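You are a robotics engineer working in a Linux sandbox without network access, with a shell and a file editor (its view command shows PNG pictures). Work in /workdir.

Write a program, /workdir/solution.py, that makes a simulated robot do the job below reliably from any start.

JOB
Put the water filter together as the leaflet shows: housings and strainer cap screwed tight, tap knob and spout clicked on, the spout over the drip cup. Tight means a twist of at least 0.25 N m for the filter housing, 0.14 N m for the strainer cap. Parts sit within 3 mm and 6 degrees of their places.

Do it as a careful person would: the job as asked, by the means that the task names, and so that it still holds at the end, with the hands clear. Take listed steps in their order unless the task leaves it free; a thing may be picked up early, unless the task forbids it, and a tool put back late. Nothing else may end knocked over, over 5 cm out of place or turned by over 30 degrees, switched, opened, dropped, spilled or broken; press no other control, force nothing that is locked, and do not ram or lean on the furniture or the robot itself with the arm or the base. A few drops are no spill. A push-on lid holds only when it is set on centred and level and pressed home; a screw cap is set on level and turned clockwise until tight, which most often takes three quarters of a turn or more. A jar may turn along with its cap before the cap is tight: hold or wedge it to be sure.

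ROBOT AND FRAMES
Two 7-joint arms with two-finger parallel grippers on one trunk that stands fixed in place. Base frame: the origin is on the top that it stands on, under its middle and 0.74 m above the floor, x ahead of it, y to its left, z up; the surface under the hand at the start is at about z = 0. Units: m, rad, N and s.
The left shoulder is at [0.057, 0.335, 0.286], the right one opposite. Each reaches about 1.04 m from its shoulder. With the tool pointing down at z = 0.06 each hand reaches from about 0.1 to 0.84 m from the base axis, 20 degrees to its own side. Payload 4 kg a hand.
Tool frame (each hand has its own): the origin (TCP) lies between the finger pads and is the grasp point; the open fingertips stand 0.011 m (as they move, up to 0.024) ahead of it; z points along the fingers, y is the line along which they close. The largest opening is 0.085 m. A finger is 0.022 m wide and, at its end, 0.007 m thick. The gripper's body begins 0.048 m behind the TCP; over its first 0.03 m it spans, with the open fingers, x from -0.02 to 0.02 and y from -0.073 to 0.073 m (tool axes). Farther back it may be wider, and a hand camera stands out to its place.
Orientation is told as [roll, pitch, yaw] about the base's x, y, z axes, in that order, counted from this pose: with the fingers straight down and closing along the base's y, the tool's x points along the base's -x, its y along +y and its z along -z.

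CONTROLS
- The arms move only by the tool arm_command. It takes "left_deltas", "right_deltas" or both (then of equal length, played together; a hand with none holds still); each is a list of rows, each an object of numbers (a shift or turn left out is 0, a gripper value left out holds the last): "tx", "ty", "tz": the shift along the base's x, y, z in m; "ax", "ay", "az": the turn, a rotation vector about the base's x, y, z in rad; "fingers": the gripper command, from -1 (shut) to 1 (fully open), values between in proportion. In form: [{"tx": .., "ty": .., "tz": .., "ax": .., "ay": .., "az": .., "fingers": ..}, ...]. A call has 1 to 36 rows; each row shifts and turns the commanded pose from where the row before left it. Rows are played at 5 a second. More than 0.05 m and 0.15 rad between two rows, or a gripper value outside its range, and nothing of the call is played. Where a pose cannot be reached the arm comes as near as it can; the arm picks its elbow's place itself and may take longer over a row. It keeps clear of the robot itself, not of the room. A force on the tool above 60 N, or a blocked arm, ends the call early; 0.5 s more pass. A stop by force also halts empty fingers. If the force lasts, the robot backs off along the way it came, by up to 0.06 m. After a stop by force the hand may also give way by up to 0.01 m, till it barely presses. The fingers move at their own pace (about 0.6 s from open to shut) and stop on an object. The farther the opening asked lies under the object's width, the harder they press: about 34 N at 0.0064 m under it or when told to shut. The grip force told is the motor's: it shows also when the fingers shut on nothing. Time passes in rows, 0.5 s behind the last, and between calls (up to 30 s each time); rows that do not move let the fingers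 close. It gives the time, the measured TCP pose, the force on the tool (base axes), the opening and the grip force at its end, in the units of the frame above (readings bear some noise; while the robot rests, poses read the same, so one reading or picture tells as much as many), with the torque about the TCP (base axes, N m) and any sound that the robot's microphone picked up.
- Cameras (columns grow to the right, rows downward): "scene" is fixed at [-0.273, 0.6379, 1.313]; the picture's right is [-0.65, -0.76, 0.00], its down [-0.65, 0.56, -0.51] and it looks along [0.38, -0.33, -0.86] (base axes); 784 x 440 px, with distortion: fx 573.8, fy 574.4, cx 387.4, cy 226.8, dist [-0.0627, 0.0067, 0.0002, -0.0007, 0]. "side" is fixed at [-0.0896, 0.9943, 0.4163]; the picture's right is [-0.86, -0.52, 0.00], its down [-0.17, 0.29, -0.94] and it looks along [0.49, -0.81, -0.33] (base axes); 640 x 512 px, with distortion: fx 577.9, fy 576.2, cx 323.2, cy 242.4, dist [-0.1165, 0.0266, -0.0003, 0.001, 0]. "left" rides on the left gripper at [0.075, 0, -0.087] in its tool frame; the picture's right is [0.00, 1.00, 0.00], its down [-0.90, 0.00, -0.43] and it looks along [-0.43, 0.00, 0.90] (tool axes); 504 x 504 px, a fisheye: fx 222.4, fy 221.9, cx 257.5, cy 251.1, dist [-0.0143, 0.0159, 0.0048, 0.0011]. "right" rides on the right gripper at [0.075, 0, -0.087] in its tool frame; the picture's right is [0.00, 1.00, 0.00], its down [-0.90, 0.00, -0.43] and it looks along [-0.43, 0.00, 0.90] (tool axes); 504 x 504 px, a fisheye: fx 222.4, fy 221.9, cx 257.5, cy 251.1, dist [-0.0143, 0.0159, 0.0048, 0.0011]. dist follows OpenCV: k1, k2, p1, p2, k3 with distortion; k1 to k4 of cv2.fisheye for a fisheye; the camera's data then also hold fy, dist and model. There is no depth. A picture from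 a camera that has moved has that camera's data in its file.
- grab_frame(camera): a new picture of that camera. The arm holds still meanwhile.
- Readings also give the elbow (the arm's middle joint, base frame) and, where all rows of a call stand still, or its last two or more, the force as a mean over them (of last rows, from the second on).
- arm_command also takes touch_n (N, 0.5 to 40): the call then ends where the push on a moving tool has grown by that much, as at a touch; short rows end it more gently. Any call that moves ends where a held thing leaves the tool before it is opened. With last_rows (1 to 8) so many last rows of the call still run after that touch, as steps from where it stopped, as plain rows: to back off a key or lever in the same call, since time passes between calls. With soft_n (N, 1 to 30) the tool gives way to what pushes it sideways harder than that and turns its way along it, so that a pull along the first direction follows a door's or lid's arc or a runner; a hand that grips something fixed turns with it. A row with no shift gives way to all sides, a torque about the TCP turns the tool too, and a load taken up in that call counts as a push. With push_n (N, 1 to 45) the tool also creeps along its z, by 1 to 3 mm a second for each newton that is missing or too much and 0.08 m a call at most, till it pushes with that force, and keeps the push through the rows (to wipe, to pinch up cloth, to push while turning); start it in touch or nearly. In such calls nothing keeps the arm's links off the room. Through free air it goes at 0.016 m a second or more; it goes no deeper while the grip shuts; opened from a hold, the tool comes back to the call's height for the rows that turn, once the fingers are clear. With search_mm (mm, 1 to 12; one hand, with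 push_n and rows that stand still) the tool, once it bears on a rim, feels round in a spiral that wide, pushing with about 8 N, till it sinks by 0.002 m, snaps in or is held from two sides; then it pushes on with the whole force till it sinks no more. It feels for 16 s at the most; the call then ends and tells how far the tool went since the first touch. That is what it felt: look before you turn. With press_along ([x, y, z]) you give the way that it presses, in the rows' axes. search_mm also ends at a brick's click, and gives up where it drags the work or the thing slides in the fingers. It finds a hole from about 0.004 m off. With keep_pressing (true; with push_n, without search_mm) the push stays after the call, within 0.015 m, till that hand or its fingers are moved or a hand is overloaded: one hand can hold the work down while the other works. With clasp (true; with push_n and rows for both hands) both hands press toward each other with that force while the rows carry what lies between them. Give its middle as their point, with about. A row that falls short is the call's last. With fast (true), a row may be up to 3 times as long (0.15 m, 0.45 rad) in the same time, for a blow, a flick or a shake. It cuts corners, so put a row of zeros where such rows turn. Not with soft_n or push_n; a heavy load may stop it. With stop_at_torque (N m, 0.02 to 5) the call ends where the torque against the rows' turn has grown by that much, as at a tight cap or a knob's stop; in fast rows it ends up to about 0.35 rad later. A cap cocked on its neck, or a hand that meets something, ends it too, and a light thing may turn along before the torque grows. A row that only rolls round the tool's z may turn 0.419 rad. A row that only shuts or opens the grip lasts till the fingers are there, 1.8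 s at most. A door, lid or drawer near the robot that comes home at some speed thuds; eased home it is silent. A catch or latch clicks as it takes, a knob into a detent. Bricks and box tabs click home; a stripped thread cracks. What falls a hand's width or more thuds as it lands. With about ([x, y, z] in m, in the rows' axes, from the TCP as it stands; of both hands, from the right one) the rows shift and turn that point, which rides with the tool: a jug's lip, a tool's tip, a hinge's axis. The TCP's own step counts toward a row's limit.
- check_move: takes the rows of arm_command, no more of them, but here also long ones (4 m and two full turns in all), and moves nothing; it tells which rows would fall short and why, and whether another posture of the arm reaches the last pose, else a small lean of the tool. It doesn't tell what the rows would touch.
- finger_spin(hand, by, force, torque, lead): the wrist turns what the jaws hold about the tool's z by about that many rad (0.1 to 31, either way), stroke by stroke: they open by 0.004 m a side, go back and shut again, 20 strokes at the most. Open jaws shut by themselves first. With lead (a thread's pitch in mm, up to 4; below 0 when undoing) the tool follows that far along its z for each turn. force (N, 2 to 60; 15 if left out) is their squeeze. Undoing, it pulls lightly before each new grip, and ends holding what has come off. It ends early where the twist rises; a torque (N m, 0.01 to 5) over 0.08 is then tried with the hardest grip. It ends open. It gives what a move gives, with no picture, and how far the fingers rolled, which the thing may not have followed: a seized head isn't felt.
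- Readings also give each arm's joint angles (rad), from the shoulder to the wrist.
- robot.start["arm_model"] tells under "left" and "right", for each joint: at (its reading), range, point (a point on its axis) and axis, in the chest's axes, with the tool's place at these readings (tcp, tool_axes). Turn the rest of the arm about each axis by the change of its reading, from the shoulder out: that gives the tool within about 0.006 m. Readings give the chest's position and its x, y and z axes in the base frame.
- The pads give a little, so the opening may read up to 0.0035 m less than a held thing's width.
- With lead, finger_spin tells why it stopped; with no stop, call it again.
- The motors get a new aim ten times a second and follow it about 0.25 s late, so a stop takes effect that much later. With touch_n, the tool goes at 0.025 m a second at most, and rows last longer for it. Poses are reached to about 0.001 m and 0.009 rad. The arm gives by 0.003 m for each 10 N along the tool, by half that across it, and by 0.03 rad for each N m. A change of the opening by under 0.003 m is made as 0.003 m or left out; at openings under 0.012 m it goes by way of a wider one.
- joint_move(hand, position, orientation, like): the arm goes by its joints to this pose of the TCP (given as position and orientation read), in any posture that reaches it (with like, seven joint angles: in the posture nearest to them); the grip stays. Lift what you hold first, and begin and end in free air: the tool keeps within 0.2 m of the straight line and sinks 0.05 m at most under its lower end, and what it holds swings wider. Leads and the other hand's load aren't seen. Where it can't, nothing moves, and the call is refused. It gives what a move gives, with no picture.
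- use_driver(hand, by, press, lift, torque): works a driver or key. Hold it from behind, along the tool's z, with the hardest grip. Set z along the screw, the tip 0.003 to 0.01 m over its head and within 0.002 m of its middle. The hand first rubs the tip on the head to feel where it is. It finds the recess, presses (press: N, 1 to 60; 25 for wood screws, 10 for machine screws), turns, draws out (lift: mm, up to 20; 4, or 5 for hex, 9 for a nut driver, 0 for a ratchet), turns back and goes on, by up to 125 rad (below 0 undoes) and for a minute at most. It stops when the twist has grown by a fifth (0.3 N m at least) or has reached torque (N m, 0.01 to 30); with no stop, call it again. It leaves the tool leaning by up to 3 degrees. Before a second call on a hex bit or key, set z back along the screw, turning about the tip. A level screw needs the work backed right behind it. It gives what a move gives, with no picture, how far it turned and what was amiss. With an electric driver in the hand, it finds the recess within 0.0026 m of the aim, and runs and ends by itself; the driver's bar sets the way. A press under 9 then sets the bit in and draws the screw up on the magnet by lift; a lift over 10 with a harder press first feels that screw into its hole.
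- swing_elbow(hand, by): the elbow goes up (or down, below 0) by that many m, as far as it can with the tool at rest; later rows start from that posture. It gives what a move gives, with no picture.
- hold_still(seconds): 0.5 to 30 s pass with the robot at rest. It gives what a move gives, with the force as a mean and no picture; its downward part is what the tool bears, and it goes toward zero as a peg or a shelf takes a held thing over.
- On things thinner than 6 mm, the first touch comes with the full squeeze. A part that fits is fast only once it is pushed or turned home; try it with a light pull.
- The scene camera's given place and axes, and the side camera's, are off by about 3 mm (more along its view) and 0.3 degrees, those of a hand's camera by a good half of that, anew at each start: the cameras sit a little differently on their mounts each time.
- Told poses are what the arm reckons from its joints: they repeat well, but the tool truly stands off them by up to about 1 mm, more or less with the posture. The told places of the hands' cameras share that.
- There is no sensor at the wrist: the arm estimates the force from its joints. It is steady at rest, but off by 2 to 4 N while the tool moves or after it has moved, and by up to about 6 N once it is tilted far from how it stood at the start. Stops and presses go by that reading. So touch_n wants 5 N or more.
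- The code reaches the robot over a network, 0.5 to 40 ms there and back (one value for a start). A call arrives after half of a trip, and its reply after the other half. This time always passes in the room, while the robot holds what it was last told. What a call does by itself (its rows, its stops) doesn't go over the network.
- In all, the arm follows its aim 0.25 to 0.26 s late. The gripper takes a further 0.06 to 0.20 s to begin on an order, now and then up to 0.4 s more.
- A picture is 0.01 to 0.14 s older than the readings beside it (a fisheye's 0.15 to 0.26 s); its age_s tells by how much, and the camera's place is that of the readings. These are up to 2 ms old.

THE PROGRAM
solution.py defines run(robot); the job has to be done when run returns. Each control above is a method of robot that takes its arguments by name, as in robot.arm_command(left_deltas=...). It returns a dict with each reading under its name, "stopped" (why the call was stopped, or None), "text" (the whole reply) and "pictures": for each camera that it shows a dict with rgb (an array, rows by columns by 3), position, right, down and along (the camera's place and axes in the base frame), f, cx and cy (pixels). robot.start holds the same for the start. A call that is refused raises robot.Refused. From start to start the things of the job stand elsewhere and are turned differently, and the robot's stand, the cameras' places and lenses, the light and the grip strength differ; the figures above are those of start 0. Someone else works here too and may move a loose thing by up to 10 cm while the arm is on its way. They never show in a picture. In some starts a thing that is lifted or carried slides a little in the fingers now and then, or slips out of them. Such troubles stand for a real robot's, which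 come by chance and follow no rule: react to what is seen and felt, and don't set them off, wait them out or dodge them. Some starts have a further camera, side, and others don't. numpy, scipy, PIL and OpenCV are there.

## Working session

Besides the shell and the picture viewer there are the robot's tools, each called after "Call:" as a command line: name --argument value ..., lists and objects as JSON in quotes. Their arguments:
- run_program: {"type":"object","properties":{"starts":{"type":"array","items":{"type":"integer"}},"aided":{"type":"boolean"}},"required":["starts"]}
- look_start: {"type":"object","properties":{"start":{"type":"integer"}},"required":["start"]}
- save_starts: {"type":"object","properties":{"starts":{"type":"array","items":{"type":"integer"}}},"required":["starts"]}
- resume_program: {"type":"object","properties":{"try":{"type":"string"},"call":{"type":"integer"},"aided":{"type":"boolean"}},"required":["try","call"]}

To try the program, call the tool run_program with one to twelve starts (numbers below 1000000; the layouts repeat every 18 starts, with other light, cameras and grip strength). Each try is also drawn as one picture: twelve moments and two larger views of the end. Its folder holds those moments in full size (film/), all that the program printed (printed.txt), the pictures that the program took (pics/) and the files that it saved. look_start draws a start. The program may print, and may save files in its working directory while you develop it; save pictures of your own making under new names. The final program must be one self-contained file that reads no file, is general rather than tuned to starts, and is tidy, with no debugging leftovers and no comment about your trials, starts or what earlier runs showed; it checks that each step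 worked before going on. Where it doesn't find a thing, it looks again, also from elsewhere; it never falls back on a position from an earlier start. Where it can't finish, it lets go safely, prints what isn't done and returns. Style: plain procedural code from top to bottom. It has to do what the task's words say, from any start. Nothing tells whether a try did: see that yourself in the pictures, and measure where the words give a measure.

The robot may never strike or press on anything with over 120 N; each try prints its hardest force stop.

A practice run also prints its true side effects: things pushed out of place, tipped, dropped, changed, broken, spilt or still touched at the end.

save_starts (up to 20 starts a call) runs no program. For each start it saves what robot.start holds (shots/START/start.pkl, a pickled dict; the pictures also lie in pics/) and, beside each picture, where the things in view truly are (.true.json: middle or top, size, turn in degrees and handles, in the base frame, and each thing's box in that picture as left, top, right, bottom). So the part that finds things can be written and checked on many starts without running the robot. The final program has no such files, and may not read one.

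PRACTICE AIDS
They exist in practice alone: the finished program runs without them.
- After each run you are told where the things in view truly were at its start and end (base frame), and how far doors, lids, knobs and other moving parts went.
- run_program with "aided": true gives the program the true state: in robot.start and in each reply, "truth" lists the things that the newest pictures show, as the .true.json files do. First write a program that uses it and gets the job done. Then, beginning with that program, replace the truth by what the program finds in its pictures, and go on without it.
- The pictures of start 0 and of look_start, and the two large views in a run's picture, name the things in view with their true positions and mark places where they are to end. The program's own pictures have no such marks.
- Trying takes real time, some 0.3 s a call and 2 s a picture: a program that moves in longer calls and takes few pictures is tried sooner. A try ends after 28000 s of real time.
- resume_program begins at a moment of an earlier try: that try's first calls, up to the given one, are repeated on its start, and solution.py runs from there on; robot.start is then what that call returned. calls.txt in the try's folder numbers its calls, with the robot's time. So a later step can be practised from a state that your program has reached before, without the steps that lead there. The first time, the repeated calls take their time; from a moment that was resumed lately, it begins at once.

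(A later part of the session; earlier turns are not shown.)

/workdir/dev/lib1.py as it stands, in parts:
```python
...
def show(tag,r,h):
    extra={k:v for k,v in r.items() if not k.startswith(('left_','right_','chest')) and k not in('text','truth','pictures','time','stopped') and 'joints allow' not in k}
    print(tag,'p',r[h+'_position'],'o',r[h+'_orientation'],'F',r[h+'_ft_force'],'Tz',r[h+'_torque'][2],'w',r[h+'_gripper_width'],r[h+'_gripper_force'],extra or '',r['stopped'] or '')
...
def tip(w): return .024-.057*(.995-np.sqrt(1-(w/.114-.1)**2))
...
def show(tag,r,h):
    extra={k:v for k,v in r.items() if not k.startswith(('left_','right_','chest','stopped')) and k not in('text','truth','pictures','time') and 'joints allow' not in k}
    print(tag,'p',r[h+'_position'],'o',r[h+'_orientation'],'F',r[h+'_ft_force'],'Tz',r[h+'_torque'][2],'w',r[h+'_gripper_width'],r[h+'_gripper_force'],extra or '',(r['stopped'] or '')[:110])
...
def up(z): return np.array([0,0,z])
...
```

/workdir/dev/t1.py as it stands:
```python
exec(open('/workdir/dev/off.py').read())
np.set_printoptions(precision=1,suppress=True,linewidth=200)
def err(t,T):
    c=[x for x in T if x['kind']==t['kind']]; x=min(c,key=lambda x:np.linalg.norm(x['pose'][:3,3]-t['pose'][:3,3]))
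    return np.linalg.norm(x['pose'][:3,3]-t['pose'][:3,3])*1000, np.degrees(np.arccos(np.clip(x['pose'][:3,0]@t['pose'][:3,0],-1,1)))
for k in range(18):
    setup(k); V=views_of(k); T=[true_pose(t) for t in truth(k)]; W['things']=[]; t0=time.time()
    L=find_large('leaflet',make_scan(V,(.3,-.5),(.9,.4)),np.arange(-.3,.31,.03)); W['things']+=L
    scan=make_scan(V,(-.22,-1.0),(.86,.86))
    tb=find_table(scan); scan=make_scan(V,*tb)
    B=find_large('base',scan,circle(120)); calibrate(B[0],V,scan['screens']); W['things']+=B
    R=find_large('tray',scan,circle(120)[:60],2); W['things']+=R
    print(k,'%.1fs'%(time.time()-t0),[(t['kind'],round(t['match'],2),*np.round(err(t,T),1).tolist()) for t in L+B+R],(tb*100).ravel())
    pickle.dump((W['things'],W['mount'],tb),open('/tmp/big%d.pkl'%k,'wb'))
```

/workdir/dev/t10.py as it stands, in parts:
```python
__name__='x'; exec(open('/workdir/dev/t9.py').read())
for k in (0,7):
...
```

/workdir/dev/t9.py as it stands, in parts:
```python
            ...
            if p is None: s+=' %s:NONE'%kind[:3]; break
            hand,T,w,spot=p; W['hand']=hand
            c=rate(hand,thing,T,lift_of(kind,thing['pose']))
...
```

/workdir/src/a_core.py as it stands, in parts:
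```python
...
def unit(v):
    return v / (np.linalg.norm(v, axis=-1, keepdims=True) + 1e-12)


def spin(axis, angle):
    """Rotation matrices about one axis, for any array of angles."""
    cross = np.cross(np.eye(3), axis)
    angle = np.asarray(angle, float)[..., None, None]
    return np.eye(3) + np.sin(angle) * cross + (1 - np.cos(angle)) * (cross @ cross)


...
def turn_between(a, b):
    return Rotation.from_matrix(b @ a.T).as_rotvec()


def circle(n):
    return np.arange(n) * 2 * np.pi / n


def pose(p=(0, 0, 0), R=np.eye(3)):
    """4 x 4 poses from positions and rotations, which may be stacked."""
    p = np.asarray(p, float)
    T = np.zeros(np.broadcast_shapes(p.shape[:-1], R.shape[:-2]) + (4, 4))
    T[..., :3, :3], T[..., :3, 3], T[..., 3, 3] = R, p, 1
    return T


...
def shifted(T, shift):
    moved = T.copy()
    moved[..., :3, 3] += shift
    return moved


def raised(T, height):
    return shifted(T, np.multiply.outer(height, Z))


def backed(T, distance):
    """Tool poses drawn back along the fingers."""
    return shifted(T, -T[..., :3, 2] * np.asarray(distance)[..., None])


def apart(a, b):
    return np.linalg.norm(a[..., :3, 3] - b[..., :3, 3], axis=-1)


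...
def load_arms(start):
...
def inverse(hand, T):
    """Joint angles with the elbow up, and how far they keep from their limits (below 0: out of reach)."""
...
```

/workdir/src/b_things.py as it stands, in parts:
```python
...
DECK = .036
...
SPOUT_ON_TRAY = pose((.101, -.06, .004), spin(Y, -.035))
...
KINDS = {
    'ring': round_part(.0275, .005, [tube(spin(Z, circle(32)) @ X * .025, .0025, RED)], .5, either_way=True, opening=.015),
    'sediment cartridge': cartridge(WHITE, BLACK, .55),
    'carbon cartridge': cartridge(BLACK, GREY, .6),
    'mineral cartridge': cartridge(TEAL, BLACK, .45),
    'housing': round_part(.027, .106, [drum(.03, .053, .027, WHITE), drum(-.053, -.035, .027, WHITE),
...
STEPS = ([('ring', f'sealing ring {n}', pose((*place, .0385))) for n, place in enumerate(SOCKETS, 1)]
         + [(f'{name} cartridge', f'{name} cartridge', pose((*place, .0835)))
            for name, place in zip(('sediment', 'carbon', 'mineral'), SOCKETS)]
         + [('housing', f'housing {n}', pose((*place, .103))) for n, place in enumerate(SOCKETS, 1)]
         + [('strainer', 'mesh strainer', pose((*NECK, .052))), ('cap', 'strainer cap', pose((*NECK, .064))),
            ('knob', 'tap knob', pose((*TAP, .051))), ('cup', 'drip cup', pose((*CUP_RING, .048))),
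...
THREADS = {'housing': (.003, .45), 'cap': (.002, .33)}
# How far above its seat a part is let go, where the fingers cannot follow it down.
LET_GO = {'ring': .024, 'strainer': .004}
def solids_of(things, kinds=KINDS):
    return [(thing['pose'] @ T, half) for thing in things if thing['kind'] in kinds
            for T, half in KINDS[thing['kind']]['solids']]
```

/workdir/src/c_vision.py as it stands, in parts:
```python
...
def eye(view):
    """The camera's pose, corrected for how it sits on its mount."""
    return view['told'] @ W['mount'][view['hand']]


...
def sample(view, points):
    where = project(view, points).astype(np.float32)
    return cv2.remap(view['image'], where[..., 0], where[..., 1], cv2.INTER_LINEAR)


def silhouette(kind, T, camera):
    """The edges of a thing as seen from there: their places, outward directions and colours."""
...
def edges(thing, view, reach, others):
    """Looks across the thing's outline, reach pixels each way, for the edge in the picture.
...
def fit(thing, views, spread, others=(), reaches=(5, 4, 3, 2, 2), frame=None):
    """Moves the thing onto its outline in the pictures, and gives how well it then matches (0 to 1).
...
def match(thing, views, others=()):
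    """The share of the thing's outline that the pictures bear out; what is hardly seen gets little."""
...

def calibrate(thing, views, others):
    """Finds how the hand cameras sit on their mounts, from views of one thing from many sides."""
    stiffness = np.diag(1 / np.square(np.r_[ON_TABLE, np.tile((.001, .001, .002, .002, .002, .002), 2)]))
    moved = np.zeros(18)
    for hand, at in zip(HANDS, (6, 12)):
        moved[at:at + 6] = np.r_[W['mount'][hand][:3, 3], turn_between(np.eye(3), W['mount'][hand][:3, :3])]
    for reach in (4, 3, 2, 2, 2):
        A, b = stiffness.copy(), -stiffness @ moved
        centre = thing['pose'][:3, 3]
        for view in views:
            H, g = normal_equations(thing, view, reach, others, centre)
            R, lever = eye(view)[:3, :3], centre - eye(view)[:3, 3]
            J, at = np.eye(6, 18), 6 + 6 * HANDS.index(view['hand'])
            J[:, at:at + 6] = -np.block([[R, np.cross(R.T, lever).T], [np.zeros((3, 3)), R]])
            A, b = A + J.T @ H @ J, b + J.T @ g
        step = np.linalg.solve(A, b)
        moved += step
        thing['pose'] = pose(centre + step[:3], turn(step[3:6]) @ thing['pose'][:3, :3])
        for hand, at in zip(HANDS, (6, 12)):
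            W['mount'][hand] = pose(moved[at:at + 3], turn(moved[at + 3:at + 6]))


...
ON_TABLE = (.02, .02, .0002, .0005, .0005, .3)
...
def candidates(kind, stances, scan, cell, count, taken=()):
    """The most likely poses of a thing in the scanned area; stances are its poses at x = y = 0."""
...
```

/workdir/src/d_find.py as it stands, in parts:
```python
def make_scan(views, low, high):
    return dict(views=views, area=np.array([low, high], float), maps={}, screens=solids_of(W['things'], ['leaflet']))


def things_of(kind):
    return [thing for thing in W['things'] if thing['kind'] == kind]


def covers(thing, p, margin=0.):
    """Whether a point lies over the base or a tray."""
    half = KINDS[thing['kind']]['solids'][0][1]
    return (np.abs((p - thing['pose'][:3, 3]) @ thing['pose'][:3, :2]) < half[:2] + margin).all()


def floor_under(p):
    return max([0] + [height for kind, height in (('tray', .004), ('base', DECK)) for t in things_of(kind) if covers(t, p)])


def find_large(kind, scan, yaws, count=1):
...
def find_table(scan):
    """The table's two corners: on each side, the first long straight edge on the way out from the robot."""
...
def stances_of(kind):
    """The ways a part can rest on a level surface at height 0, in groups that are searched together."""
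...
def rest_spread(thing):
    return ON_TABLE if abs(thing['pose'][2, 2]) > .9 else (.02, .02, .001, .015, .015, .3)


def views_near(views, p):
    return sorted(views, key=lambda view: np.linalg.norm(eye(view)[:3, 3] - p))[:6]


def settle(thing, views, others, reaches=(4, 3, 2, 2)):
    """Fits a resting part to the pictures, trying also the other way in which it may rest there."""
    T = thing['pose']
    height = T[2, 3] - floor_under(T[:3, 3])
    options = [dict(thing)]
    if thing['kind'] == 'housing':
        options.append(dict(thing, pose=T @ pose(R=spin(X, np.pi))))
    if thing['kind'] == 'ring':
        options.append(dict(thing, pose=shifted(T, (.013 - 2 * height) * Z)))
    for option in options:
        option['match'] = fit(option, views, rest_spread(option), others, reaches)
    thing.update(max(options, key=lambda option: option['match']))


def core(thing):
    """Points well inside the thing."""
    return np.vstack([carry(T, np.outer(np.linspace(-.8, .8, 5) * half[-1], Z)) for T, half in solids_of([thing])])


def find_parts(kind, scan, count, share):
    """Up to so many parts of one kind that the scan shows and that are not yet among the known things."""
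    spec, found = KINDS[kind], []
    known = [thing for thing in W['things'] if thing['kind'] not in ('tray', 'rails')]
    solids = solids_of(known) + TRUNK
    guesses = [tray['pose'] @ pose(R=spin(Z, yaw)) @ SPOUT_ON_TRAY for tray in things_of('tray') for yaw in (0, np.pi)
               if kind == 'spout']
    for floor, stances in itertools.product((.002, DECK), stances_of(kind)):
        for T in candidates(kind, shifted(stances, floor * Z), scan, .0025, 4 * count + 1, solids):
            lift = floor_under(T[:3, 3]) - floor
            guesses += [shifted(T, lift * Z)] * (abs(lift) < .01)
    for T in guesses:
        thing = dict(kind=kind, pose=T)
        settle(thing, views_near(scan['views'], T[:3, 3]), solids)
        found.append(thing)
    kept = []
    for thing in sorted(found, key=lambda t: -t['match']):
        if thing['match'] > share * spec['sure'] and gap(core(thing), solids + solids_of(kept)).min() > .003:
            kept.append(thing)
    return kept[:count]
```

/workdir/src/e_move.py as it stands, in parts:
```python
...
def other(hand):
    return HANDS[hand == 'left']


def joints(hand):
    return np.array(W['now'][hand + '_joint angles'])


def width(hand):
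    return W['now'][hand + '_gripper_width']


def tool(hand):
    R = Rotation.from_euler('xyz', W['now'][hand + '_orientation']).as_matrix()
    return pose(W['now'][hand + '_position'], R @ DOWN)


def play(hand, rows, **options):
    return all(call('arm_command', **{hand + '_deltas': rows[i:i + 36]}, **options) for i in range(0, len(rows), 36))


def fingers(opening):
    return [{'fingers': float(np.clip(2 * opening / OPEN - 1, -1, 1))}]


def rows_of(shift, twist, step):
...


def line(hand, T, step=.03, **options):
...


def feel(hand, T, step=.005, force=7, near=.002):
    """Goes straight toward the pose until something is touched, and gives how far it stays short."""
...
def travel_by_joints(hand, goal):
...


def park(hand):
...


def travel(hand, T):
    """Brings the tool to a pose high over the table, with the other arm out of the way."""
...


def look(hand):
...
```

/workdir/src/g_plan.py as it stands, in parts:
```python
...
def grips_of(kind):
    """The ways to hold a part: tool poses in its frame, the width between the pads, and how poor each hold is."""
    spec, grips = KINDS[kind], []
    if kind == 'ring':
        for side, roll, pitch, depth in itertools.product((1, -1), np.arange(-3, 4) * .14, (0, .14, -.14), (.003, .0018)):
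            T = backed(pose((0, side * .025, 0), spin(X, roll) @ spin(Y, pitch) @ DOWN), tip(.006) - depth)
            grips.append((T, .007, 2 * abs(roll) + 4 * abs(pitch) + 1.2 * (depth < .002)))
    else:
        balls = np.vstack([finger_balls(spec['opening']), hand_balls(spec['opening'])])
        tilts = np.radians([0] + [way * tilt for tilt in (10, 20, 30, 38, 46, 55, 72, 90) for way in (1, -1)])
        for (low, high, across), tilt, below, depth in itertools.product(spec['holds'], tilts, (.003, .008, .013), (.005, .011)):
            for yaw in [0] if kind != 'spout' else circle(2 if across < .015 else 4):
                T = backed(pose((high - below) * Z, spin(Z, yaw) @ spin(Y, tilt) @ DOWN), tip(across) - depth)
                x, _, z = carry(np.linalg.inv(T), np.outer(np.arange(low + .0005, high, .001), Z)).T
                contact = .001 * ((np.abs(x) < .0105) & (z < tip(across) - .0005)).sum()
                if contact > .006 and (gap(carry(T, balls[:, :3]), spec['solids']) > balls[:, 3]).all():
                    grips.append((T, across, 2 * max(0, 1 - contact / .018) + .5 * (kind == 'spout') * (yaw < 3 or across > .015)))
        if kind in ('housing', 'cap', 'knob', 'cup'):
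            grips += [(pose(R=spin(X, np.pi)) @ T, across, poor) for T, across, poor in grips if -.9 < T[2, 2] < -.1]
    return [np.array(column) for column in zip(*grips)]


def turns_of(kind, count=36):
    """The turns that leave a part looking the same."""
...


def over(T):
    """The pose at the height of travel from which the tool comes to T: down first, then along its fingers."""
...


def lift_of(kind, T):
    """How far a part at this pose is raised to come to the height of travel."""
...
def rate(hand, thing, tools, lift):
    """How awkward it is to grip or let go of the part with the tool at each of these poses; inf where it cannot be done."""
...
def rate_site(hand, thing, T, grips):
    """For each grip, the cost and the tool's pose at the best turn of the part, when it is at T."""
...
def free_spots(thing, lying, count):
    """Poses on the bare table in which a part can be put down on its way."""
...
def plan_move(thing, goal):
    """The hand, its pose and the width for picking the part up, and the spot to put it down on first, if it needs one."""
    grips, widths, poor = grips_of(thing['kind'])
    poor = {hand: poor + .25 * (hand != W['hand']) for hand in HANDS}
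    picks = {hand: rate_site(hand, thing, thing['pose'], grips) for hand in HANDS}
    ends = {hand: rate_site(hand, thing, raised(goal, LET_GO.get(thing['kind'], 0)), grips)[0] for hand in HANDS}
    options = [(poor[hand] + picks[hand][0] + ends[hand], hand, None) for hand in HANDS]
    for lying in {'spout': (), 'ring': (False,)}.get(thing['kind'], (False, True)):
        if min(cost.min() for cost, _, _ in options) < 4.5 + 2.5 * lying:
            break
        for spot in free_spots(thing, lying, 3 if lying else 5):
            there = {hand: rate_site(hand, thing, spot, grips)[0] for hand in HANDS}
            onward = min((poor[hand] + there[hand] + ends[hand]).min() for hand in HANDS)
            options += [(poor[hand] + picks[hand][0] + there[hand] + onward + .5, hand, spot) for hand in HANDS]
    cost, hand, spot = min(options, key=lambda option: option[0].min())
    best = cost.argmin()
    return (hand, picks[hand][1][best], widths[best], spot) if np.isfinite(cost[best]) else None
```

```bash
cd /workdir; python3 - <<'EOF'
s=open('src/g_plan.py').read()
s=s.replace("""        for (low, high, across), tilt, below, depth in itertools.product(spec['holds'], tilts, (.003, .008, .013), (.005, .011)):""",
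"""        depths = (.001, .006) if spec['opening'] < .04 else (.005, .011)
        for (low, high, across), tilt, below, depth in itertools.product(spec['holds'], tilts, (.003, .008, .013), depths):""")
s=s.replace("""    options = [(poor[hand] + picks[hand][0] + ends[hand], hand, None) for hand in HANDS]
""","""    if thing['kind'] in CLICKS:
        ends = {hand: ends[hand] + 7 * (1 + grips[:, 2, 2]) for hand in HANDS}
    options = [(poor[hand] + picks[hand][0] + ends[hand], hand, None) for hand in HANDS]
""").replace("< 4.5 + 2.5 * lying","< 3.5 + 2.5 * lying")
open('src/g_plan.py','w').write(s)
s=open('src/b_things.py').read()
s=s.replace("# How far above its seat","CLICKS = ('knob', 'spout')\n# How far above its seat")
open('src/b_things.py','w').write(s)

s=open('src/c_vision.py').read()
s=s.replace('''def calibrate(thing, views, others):''','''def in_sight(thing, view, others):
    """The share of the thing's outline that this picture could show."""
    return len(edges(thing, view, 2, others)[0]) / (len(silhouette(thing['kind'], thing['pose'], eye(view)[:3, 3])[0]) + 1)


def calibrate(thing, spread, views, others):''')
s=s.replace("np.r_[ON_TABLE, np.tile((.001, .001, .002, .002, .002, .002), 2)]","np.r_[spread, np.tile((.001, .001, .002, .002, .002, .002), 2)]")
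open('src/c_vision.py','w').write(s)
s=open('dev/t1.py').read().replace("calibrate(B[0],V,","calibrate(B[0],ON_TABLE,V,"); open('dev/t1.py','w').write(s)

s=open('src/d_find.py').read()
s=s.replace('''    return sorted(views, key=lambda view: np.linalg.norm(eye(view)[:3, 3] - p))[:6]
''','''    """The nearest few pictures in which the robot does not hide this place."""
    def remoteness(view):
        return np.linalg.norm(eye(view)[:3, 3] - p) + 1 - sample(view, p[None, None])[0, 0, 3]
    return sorted(views, key=remoteness)[:5]
''')
a=s.index("def settle("); b=s.index("def core(")
s=s[:a]+'''def settle(thing, views, others, reaches=(4, 3, 2, 2)):
    """Fits a resting part to the pictures, trying also the ways of resting that look much like this one."""
    T, floor = thing['pose'], floor_under(thing['pose'][:3, 3])
    options = [T]
    if thing['kind'] == 'housing':
        options.append(T @ pose(R=spin(X, np.pi)))
    if thing['kind'] == 'ring' and abs(T[2, 2]) > .99:
        options = [pose((*T[:2, 3], floor + height)) for height in (.0025, .0105)[:1 + (0 < floor < DECK)]]
    if thing['kind'] == 'strainer':
        options += [shifted(stance, (*T[:2, 3], floor)) for group in stances_of('strainer') for stance in group[::2]]
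    options = [dict(thing, pose=option) for option in options]
    for option in options:
        option['match'] = fit(option, views, rest_spread(option), others, reaches)
    thing.update(max(options, key=lambda option: option['match']))


'''+s[b:]
a=s.index("def find_parts(")
s=s[:a]+'''def screens(without=None):
    """What can hide a thing from a camera."""
    return solids_of([thing for thing in W['things'] if thing is not without and thing['kind'] not in ('tray', 'rails')])


def find_parts(kind, scan, count, share):
    """Adds up to so many parts of one kind to the known things, if their match is this share of a sure one."""
    found = []
    for floor in (.002, DECK):
        solids = screens() + TRUNK
        guesses = [tray['pose'] @ pose(R=spin(Z, yaw)) @ SPOUT_ON_TRAY
                   for tray in things_of('tray') for yaw in (0, np.pi) if kind == 'spout']
        for stances in stances_of(kind) if len(found) < count else ():
            for T in candidates(kind, raised(stances, floor), scan, .0025, 4 * count + 1, solids):
                lift = floor_under(T[:3, 3]) - floor
                guesses += [raised(T, lift)] if abs(lift) < .01 else []
        fitted = [dict(kind=kind, pose=T) for T in guesses]
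        for thing in fitted:
            settle(thing, views_near(scan['views'], thing['pose'][:3, 3]), solids)
        for thing in sorted(fitted, key=lambda t: -t['match']):
            if len(found) < count and thing['match'] > share * KINDS[kind]['sure'] and gap(core(thing), screens()).min() > .002:
                found.append(thing)
                W['things'].append(thing)
    return found
'''
open('src/d_find.py','w').write(s)
EOF
cat > src/h_look.py <<'EOF'


# ---------------------------------------------------------------- keeping track of things

# Places and headings of the left hand for looking over the table; the right hand mirrors them.
LOOKOUTS = [[(.35, .15, .33, -1.57), (.24, .08, .33, -2.6), (.5, .1, .35, 0),
             (.48, .38, .35, .3), (.33, .4, .33, 1.57), (.16, .46, .42, 2.9)],
            [(.3, .42, .33, 2.2), (.45, .4, .33, 1), (.42, .25, .33, -.5), (.3, .02, .33, -1.2), (.2, .15, .33, -2.9)]]
# The plainest parts are sought first, so that the others are not mistaken for them.
SEARCH_ORDER = ('carbon cartridge', 'mineral cartridge', 'knob', 'ring', 'spout', 'cap', 'cup',
                'sediment cartridge', 'housing', 'strainer')


def lookouts(hand, tour):
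    side = W['arm'][hand]['side']
    return [pose((x, side * y, z), spin(Z, np.pi + side * heading) @ DOWN) for x, y, z, heading in LOOKOUTS[tour]]


def forget(things):
    W['things'] = [thing for thing in W['things'] if not any(thing is gone for gone in things)]


def loose_parts():
    return [thing for thing in W['things'] if thing['kind'] in SEARCH_ORDER and 'seat' not in thing and 'held' not in thing]


def missing(kind):
    return sum(step[0] == kind for step in STEPS) - len(things_of(kind))


def move_base(T):
    W['base']['pose'] = T
    for thing in W['things']:
        if 'seat' in thing:
            thing['pose'] = T @ thing['seat']


def find_base(scan):
    found = find_large('base', scan, circle(120))
    if found and 'base' not in W:
        W['base'] = found[0]
        W['things'] += found
        calibrate(W['base'], ON_TABLE, scan['views'], scan['screens'])
    elif found:
        move_base(found[0]['pose'])
    return bool(found)


def survey():
    """Finds everything afresh, and goes round a second time from other places if something stays unseen."""
    views = []
    for tour in range(len(LOOKOUTS)):
        for hand in (W['hand'], other(W['hand'])):
            if width(hand) > .02:
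                play(hand, fingers(0))
            views += [look(hand) for T in lookouts(hand, tour) if travel(hand, T)]
            W['hand'] = hand
        if not things_of('leaflet'):
            W['things'] += find_large('leaflet', make_scan(views, (.3, -.5), (.9, .4)), np.arange(-.3, .31, .03))
            W['table'] = find_table(make_scan(views, (-.22, -1), (.86, .86)))
        scan = make_scan(views, W['table'][0] + .025, W['table'][1] - .025)
        if not find_base(scan):
            continue
        forget(loose_parts() + things_of('tray'))
        scan['maps'].clear()
        W['things'] += find_large('tray', scan, circle(120)[:60], 2)
        for share in (1, .7):
            for kind in SEARCH_ORDER:
                find_parts(kind, scan, missing(kind), share)
        for ring in loose_parts():
            for tray in things_of('tray'):
                if ring['kind'] == 'ring' and covers(tray, ring['pose'][:3, 3]) and ring['pose'][2, 3] > .01:
                    W['things'].append(dict(kind='rails', pose=pose((*ring['pose'][:2, 3], 0), tray['pose'][:3, :3])))
        if not any(missing(kind) for kind in SEARCH_ORDER):
            break


def find_again(thing, hand, view):
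    """Seeks a part that is no longer where it was: nearby first, then all over the table."""
    forget([thing])
    place, views = thing['pose'][:3, 3], [view]
    low, high = np.maximum(place[:2] - .17, W['table'][0] + .025), np.minimum(place[:2] + .17, W['table'][1] - .025)
    for T in sorted(lookouts(hand, 0), key=lambda T: apart(T, thing['pose']))[:3]:
        if travel(hand, T):
            views.append(look(hand))
        if len(views) > 2 and find_parts(thing['kind'], make_scan(views, low, high), 1, 1):
            return
    survey()


def follow_base(view, around):
    """Fits the base to a picture, most closely around one place on it; False if it is not where it was."""
    T = W['base']['pose']
    base = dict(kind='base', pose=pose((*T[:2, 3], 0), spin(Z, np.arctan2(T[1, 0], T[0, 0]))))
    others = screens(W['base'])
    if fit(base, [view], (.01, .01, .0007, .003, .003, .05), others, (7, 5, 3, 2, 2), pose(around)) < .25:
        return in_sight(base, view, others) < .12
    move_base(base['pose'])
    return True


def find_base_again(hand):
    views = []
    for T in sorted(lookouts(hand, 0), key=lambda T: apart(T, W['base']['pose']))[:4]:
        views += [look(hand)] if travel(hand, T) else []
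    centre = W['base']['pose'][:2, 3]
    return find_base(make_scan(views, centre - .35, centre + .35))


def follow_parts(view, target):
    """Fits the loose parts around the target to a picture, and gives the first that is not where it was."""
    for thing in sorted(loose_parts(), key=lambda thing: apart(thing['pose'], target['pose'])):
        others, seen = screens(thing), dict(thing)
        if thing is target or (apart(thing['pose'], target['pose']) < .16 and in_sight(thing, view, others) > .7):
            settle(seen, [view], others, (7, 5, 3, 2, 2))
            share = seen['match'] / KINDS[thing['kind']]['sure']
            if share > (.6 if thing is target else .9):
                thing.update(seen)
            elif share < .3 or thing is target:
                return thing
    return None


def follow_load(thing, hand, view):
    """Fits the held part to a picture, since it may have slid or swung between the pads."""
    T, ring = tool(hand), thing['kind'] == 'ring'
    pads, others = backed(T, -.015), screens(thing)
    spread = (.002, .001, .002, .1, .05, .05) if ring else (.002, .001, .002, .004, .03, .004)
    options = []
    for angle in (0, .15, -.15, .35, -.35):
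        option = dict(thing, pose=pads @ pose(R=spin(X if ring else Y, angle)) @ np.linalg.inv(pads) @ T @ thing['held'])
        options.append((fit(option, [view], spread, others, (7, 5, 3, 2, 2), pads) - .2 * abs(angle), option['pose']))
        if options[0][0] > KINDS[thing['kind']]['sure']:
            break
    best, thing['pose'] = max(options, key=lambda option: option[0])
    if best > .5 * KINDS[thing['kind']]['sure']:
        thing['held'] = np.linalg.inv(T) @ thing['pose']
    thing['pose'] = T @ thing['held']


def calibrate_hand(hand):
    """Turns the hand about its own axis over the base, which shows exactly where its camera sits."""
    T = pose(W['base']['pose'][:3, 3] + .19 * Z, DOWN)
    shoulder = W['arm'][hand]['shoulder']
    out = (T[:3, 3] - shoulder) * (1, 1, 0)
    T = shifted(T, unit(out) * np.clip(np.linalg.norm(out), .25, .6) - out)
    q, views = inverse(hand, T)[0], []
    for roll in np.array([2.1, 0, -2.1]) * np.sign(joints(hand)[6] + 1e-6):
        if park(other(hand)) and travel_by_joints(hand, np.r_[q[:6], roll]):
            views.append(look(hand))
    base, before = dict(W['base']), dict(W['mount'])
    calibrate(base, (.02, .02, .0003, .005, .005, .1), views, screens(W['base']))
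    if len(views) == 3 and match(base, views, screens(W['base'])) > .3:
        W['calibrated'].add(hand)
    else:
        W['mount'] = before
EOF
cat > src/j_job.py <<'EOF'


# ---------------------------------------------------------------- handling parts

def holds(hand, thing):
    return width(hand) > thing['across'] - .004


def withdraw(hand):
    """Draws the open hand back along its fingers and up."""
    T = tool(hand)
    feel(hand, backed(T, .02), force=12)
    line(hand, backed(T, NEAR))
    line(hand, over(T))


def approach(thing, hand, T):
    """Brings the open fingers around a part, looking at it on the way; False if it has to be planned anew."""
    grip, start = np.linalg.inv(thing['pose']) @ T, thing['pose']
    if not travel(hand, over(T)):
        W['failed'].append((hand, T))
        return False
    W['hand'] = hand
    play(hand, fingers(KINDS[thing['kind']]['opening']))
    for back in (NEAR, 0)[int(apart(over(T), backed(T, NEAR)) < .04):]:
        view = look(hand)
        gone = follow_parts(view, thing)
        T = thing['pose'] @ grip
        if gone or thing['pose'][:3, 2] @ start[:3, 2] < .99 or apart(thing['pose'], start) > .015 or rate(hand, thing, T, .04) > 9:
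            line(hand, raised(tool(hand), max(0, HIGH + .024 - tool(hand)[2, 3])))
            if gone:
                find_again(gone, hand, view)
            return False
        if back == 0:
            line(hand, backed(T, NEAR), .005)
        if feel(hand, backed(T, back)) > .0025:
            W['failed'].append((hand, T))
            withdraw(hand)
            return False
    return True


def pick(thing, hand, T, across):
    """Grips a part and lifts it to the height of travel."""
    nominal = np.linalg.inv(T) @ thing['pose']
    if not approach(thing, hand, T):
        return False
    thing['across'], T = across, tool(hand)
    play(hand, fingers(across - .01))
    if holds(hand, thing) and width(hand) < across + .004:
        thing['held'] = np.linalg.inv(T) @ thing['pose']
        thing['held'][1, 3] = nominal[1, 3]
        if feel(hand, raised(T, .025), force=12) < .003:
            line(hand, raised(T, lift_of(thing['kind'], thing['pose'])), .02)
            return True
        line(hand, T, .005)
        del thing['held']
    W['failed'].append((hand, T))
    play(hand, fingers(KINDS[thing['kind']]['opening']))
    withdraw(hand)
    return False


def aim(thing, goal, near):
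    """The tool's pose that brings the held part to the goal, turned as little as may be from the pose near."""
    options = goal @ turns_of(thing['kind'], 180) @ np.linalg.inv(thing['held'])
    return options[(options[:, :3, :3] * near[:3, :3]).sum((1, 2)).argmax()]


def on_base(seat):
    """A pose on the base, standing level."""
    T = W['base']['pose'] @ seat
    return pose(T[:3, 3], spin(Z, np.arctan2(T[1, 0], T[0, 0])))


def line_up(thing, hand, goal, seat):
    """Carries the held part to just over its place, and gives the tool's pose for setting it there, or None."""
    drop = LET_GO.get(thing['kind'], 0) if seat is not None else 0
    for _ in range(3):
        goal = raised(on_base(seat), drop) if seat is not None else goal
        (cost,), (T,) = rate_site(hand, thing, goal, np.linalg.inv(thing['held'])[None])
        lift = lift_of(thing['kind'], goal)
        if cost == np.inf or not holds(hand, thing):
            return None
        if not travel(hand, raised(T, lift)):
            W['failed'].append((hand, T))
            continue
        for height, lower in ((lift, .028), (.028, .012)):
            view = look(hand)
            if not holds(hand, thing):
                return None
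            follow_load(thing, hand, view)
            if seat is not None and not follow_base(view, goal[:3, 3]):
                line(hand, raised(T, lift))
                find_base_again(hand)
                break
            goal = raised(on_base(seat), drop) if seat is not None else goal
            before, T = T, aim(thing, goal, T)
            if apart(T, before) > .004 and rate(hand, thing, T, lift) == np.inf:
                line(hand, raised(before, lift))
                break
            line(hand, raised(T, height), .005)
            if lower < .02:
                return T
            if feel(hand, raised(T, lower)) > .003:
                line(hand, raised(T, lift))
                break
    return None


def press(hand, force, **options):
    """Presses straight down, and tells whether a click was heard."""
    play(hand, [{}] * 6, push_n=force, press_along=[0, 0, -1], **options)
    return 'heard' in W['now']


def set_down(thing, hand, T, seated):
    """Lowers the held part from just over T until it bears, and tells whether it went all the way."""
    kind = thing['kind']
    if kind == 'ring' and seated:
        feel(hand, raised(T, -.014), .002, 5, .012)
        return tool(hand)[2, 3] < T[2, 3] + .001
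    spare = 0 if seated and kind in LET_GO else .004
    clicked = False
    if feel(hand, raised(T, .006), .004) < .002:
        feel(hand, raised(T, -spare), .002, 6, spare + .002)
    if seated and tool(hand)[2, 3] > T[2, 3] + .003:
        clicked = press(hand, 9, search_mm=5)
        feel(hand, raised(T, -spare) if tool(hand)[2, 3] > T[2, 3] + .02 else pose(tool(hand)[:3, 3] * (1, 1, 0) + (T[2, 3] - spare) * Z, tool(hand)[:3, :3]), .002, 6, spare + .002)
    if tool(hand)[2, 3] > T[2, 3] + .003:
        return False
    if seated and kind in CLICKS:
        clicked = clicked or any(press(hand, force) for force in (24, 32))
        if not clicked:
            clicked = feel(hand, raised(tool(hand), .008), .001, 8) > .004
        return clicked
    return True


def put(thing, hand, goal, seat=None):
    """Sets the held part on the table or on its seat, and lets go; False if it is still held or was lost."""
    for _ in range(3):
        T = line_up(thing, hand, goal, seat)
        if T is None:
            break
        if set_down(thing, hand, T, seat is not None) and holds(hand, thing):
            thing['pose'] = on_base(seat) if seat is not None else goal
            del thing['held']
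            play(hand, fingers(KINDS[thing['kind']]['opening']))
            withdraw(hand)
            return True
        feel(hand, raised(tool(hand), .03), force=15)
        line(hand, raised(T, lift_of(thing['kind'], goal)))
    return False


def put_aside(thing, hand):
    """Gets rid of a part that could not be fitted in the grip that it has; if it fell, everything is sought anew."""
    for lying in (False, True) if thing['kind'] != 'spout' else ():
        for spot in free_spots(thing, lying, 3):
            if holds(hand, thing) and put(thing, hand, spot):
                return
    if holds(hand, thing) and put(thing, hand, thing['taken from']):
        return
    if holds(hand, thing):
        raise RuntimeError('there is no place to put the part down')
    forget([thing])
    line(hand, raised(tool(hand), max(0, HIGH + .024 - tool(hand)[2, 3])))
    survey()


def sits(thing, hand, seat):
    """Looks whether a part that was let go is on its seat."""
    view = look(hand)
    follow_base(view, thing['pose'][:3, 3])
    seen = dict(thing, pose=on_base(seat))
    tilt = .1 if thing['kind'] == 'ring' else .01
    share = fit(seen, [view], (.003, .003, .003, tilt, tilt, .01), screens(thing)) / KINDS[thing['kind']]['sure']
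    return share > .4 and apart(seen['pose'], on_base(seat)) < .004 and seen['pose'][2, 2] > .99, view


def screw(thing):
    """Turns a housing or the cap clockwise, stroke by stroke, until its twist shows that it is tight."""
    spec, (pitch, tight) = KINDS[thing['kind']], THREADS[thing['kind']]
    across = 2 * spec['radius']
    grip = backed(pose((spec['half'] - .018) * Z, DOWN), tip(across))
    options = []
    for hand in HANDS:
        tools = thing['pose'] @ pose(R=spin(Z, -circle(72))) @ grip
        cost = rate(hand, thing, raised(tools, -3 * pitch), .04)
        for count in (32, 25, 18, 12, 8):
            worst = np.max([np.roll(cost, -i) for i in range(count + 1)], 0)
            options.append((worst.min() + 40 / count + .5 * (hand != W['hand']), hand, tools[worst.argmin()], circle(72)[count]))
    cost, hand, T, stroke = min(options, key=lambda option: option[0])
    if cost == np.inf or not travel(hand, over(T)):
        return False
    W['hand'] = hand
    play(hand, fingers(spec['opening']))
    view = look(hand)
    if not follow_base(view, thing['pose'][:3, 3]):
        find_base_again(hand)
        return False
    T[:2, 3] = on_base(thing['seat'])[:2, 3]
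    line(hand, over(T), .005)
    done, turned = feel(hand, T) > .003, 0
    stops = 0
    while not done and turned < 4.5 * 2 * np.pi:
        play(hand, fingers(across - .004))
        start = tool(hand)
        if abs(width(hand) - across) > .004:
            break
        free = play(hand, rows_of(-pitch * stroke / 2 / np.pi * Z, -stroke * Z, .01), stop_at_torque=tight)
        gained = -turn_between(start[:3, :3], tool(hand)[:3, :3])[2]
        turned += gained
        stops = 0 if free else 1 if gained > .5 else stops + 1
        done = stops >= 2 and turned > 2.5 * 2 * np.pi or stops >= 4
        play(hand, fingers(spec['opening']))
        if not done:
            line(hand, raised(T, -pitch * min(turned / 2 / np.pi, 3)))
    play(hand, fingers(spec['opening']))
    withdraw(hand)
    thing['seat'] = raised(thing['seat'], -pitch * min(turned / 2 / np.pi, 3))
    move_base(W['base']['pose'])
    return stops >= 2 and sits(thing, hand, thing['seat'])[0]


def fit_part(kind, seat):
    """Brings a part of this kind to its seat on the base, and gives it, or None."""
    W['failed'] = []
    for _ in range(12):
        if missing(kind):
            survey()
        plans = [(thing, plan_move(thing, on_base(seat))) for thing in loose_parts() if thing['kind'] == kind]
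        plans = [(plan[0], thing, *plan[1:]) for thing, plan in plans if plan]
        if not plans:
            survey()
            continue
        _, thing, hand, T, across, spot = min(plans, key=lambda plan: plan[0])
        if hand not in W['calibrated']:
            calibrate_hand(hand)
        thing['taken from'] = thing['pose']
        if not pick(thing, hand, T, across):
            continue
        if not put(thing, hand, *([spot] if spot is not None else [on_base(seat), seat])):
            put_aside(thing, hand)
        elif spot is None:
            good, view = sits(thing, hand, seat)
            if good:
                thing['seat'] = seat
                return thing
            find_again(thing, hand, view)
    return None


# ---------------------------------------------------------------- the job

def run(robot):
    W.clear()
    W.update(robot=robot, now=robot.start, things=[], failed=[], hand='left', calibrated=set(),
             mount={hand: np.eye(4) for hand in HANDS}, table=np.array([(-.1, -.6), (.66, .42)]))
    load_arms(robot.start)
    left = [name for _, name, _ in STEPS]
    try:
        for hand in HANDS:
            play(hand, fingers(0) + rows_of(max(0, .33 - tool(hand)[2, 3]) * Z, 0 * Z, .03))
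        survey()
        for kind, name, seat in STEPS if 'base' in W else ():
            thing = fit_part(kind, seat)
            if thing is None or (kind in THREADS and not any(screw(thing) for _ in range(3))):
                break
            left.remove(name)
    except (RuntimeError, robot.Refused) as trouble:
        print('Stopped:', trouble)
    for hand in HANDS:
        park(hand)
    print('Not fitted: ' + ', '.join(left) if left else 'The water filter is put together.')
EOF
python3 - <<'EOF'
s=open('/workdir/src/g_plan.py').read()
s=s.replace('''"""The hand, its pose and the width for picking the part up, and the spot to put it down on first, if it needs one."""''','''"""The cost, hand, tool pose and width for picking a part up, and the spot to put it down on first, if it needs one."""''')
s=s.replace("return (hand, picks[hand][1][best]","return (cost[best], hand, picks[hand][1][best]")
open('/workdir/src/g_plan.py','w').write(s)
s=open('/workdir/dev/t9.py').read().replace("hand,T,w,spot=p","_,hand,T,w,spot=p"); open('/workdir/dev/t9.py','w').write(s)
EOF
python3 dev/t9.py 1 4 12
```

```text
#1 rin:r16/1.9 rin:r8/1.3 rin:l8/1.3 sed:l10/0.1 car:r10/0.4 min:l10/0.2 hou:l35/1.4 hou:l45/0.7 hou:l10/0.2> hou:l36/0.6 str:NONE cap:r10/0.2 kno:r10/0.3 cup:r0/0.1 spo:r2/0.0 17s
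#4 rin:r8/1.3 rin:r8/1.3 rin:r16/1.5 sed:r0/0.0 car:r0/0.0 min:r0/0.2 hou:r10/0.2> hou:r36/0.6 hou:r0/0.1> hou:r36/0.6 hou:r18/0.3> hou:l36/1.1> hou:r0/0.0 str:l0/0.0 cap:l10/0.2 kno:r20/0.4 cup:r10/0.2 spo:r2/0.1 24s
#12 rin:r8/1.3 rin:r8/1.3 rin:r16/1.3 sed:r0/0.0 car:r0/0.0 min:r0/0.0 hou:l44/0.8 hou:l18/0.3> hou:r40/0.7 hou:r44/0.6 str:r0/0.0 cap:r20/0.3 kno:r20/0.9 cup:r10/0.1 spo:r2/0.1 14s
```

```bash
cd /workdir; ls; ls src dev; wc -l src/*.py
```

```text
dev
pics
runs
shots
solution.py
src
start0
dev:
a.png
all.txt
b.png
basefit.pkl
crop.py
e1.py
e10.py
e11.py
e12.py
e13.py
e2.py
e3.py
e4.py
e5.py
e6.py
e7.py
e8.py
e9.py
kin.py
lay.py
leaf.png
leaf.py
lib0.py
lib1.py
m1.py
m2.py
mk.sh
off.py
s1.py
scene0.png
scene1.png
scene2.png
sheet.py
sv.py
t1.py
t10.py
t1b.py
t2.py
t3.py
t4.py
t5.py
t6.py
t7.py
t8.py
t9.py
ut.py
v.py

src:
a_core.py
b_things.py
c_vision.py
d_find.py
e_move.py
g_plan.py
h_look.py
j_job.py
  199 src/a_core.py
  140 src/b_things.py
  219 src/c_vision.py
  112 src/d_find.py
  162 src/e_move.py
  115 src/g_plan.py
  156 src/h_look.py
  276 src/j_job.py
 1379 total
```

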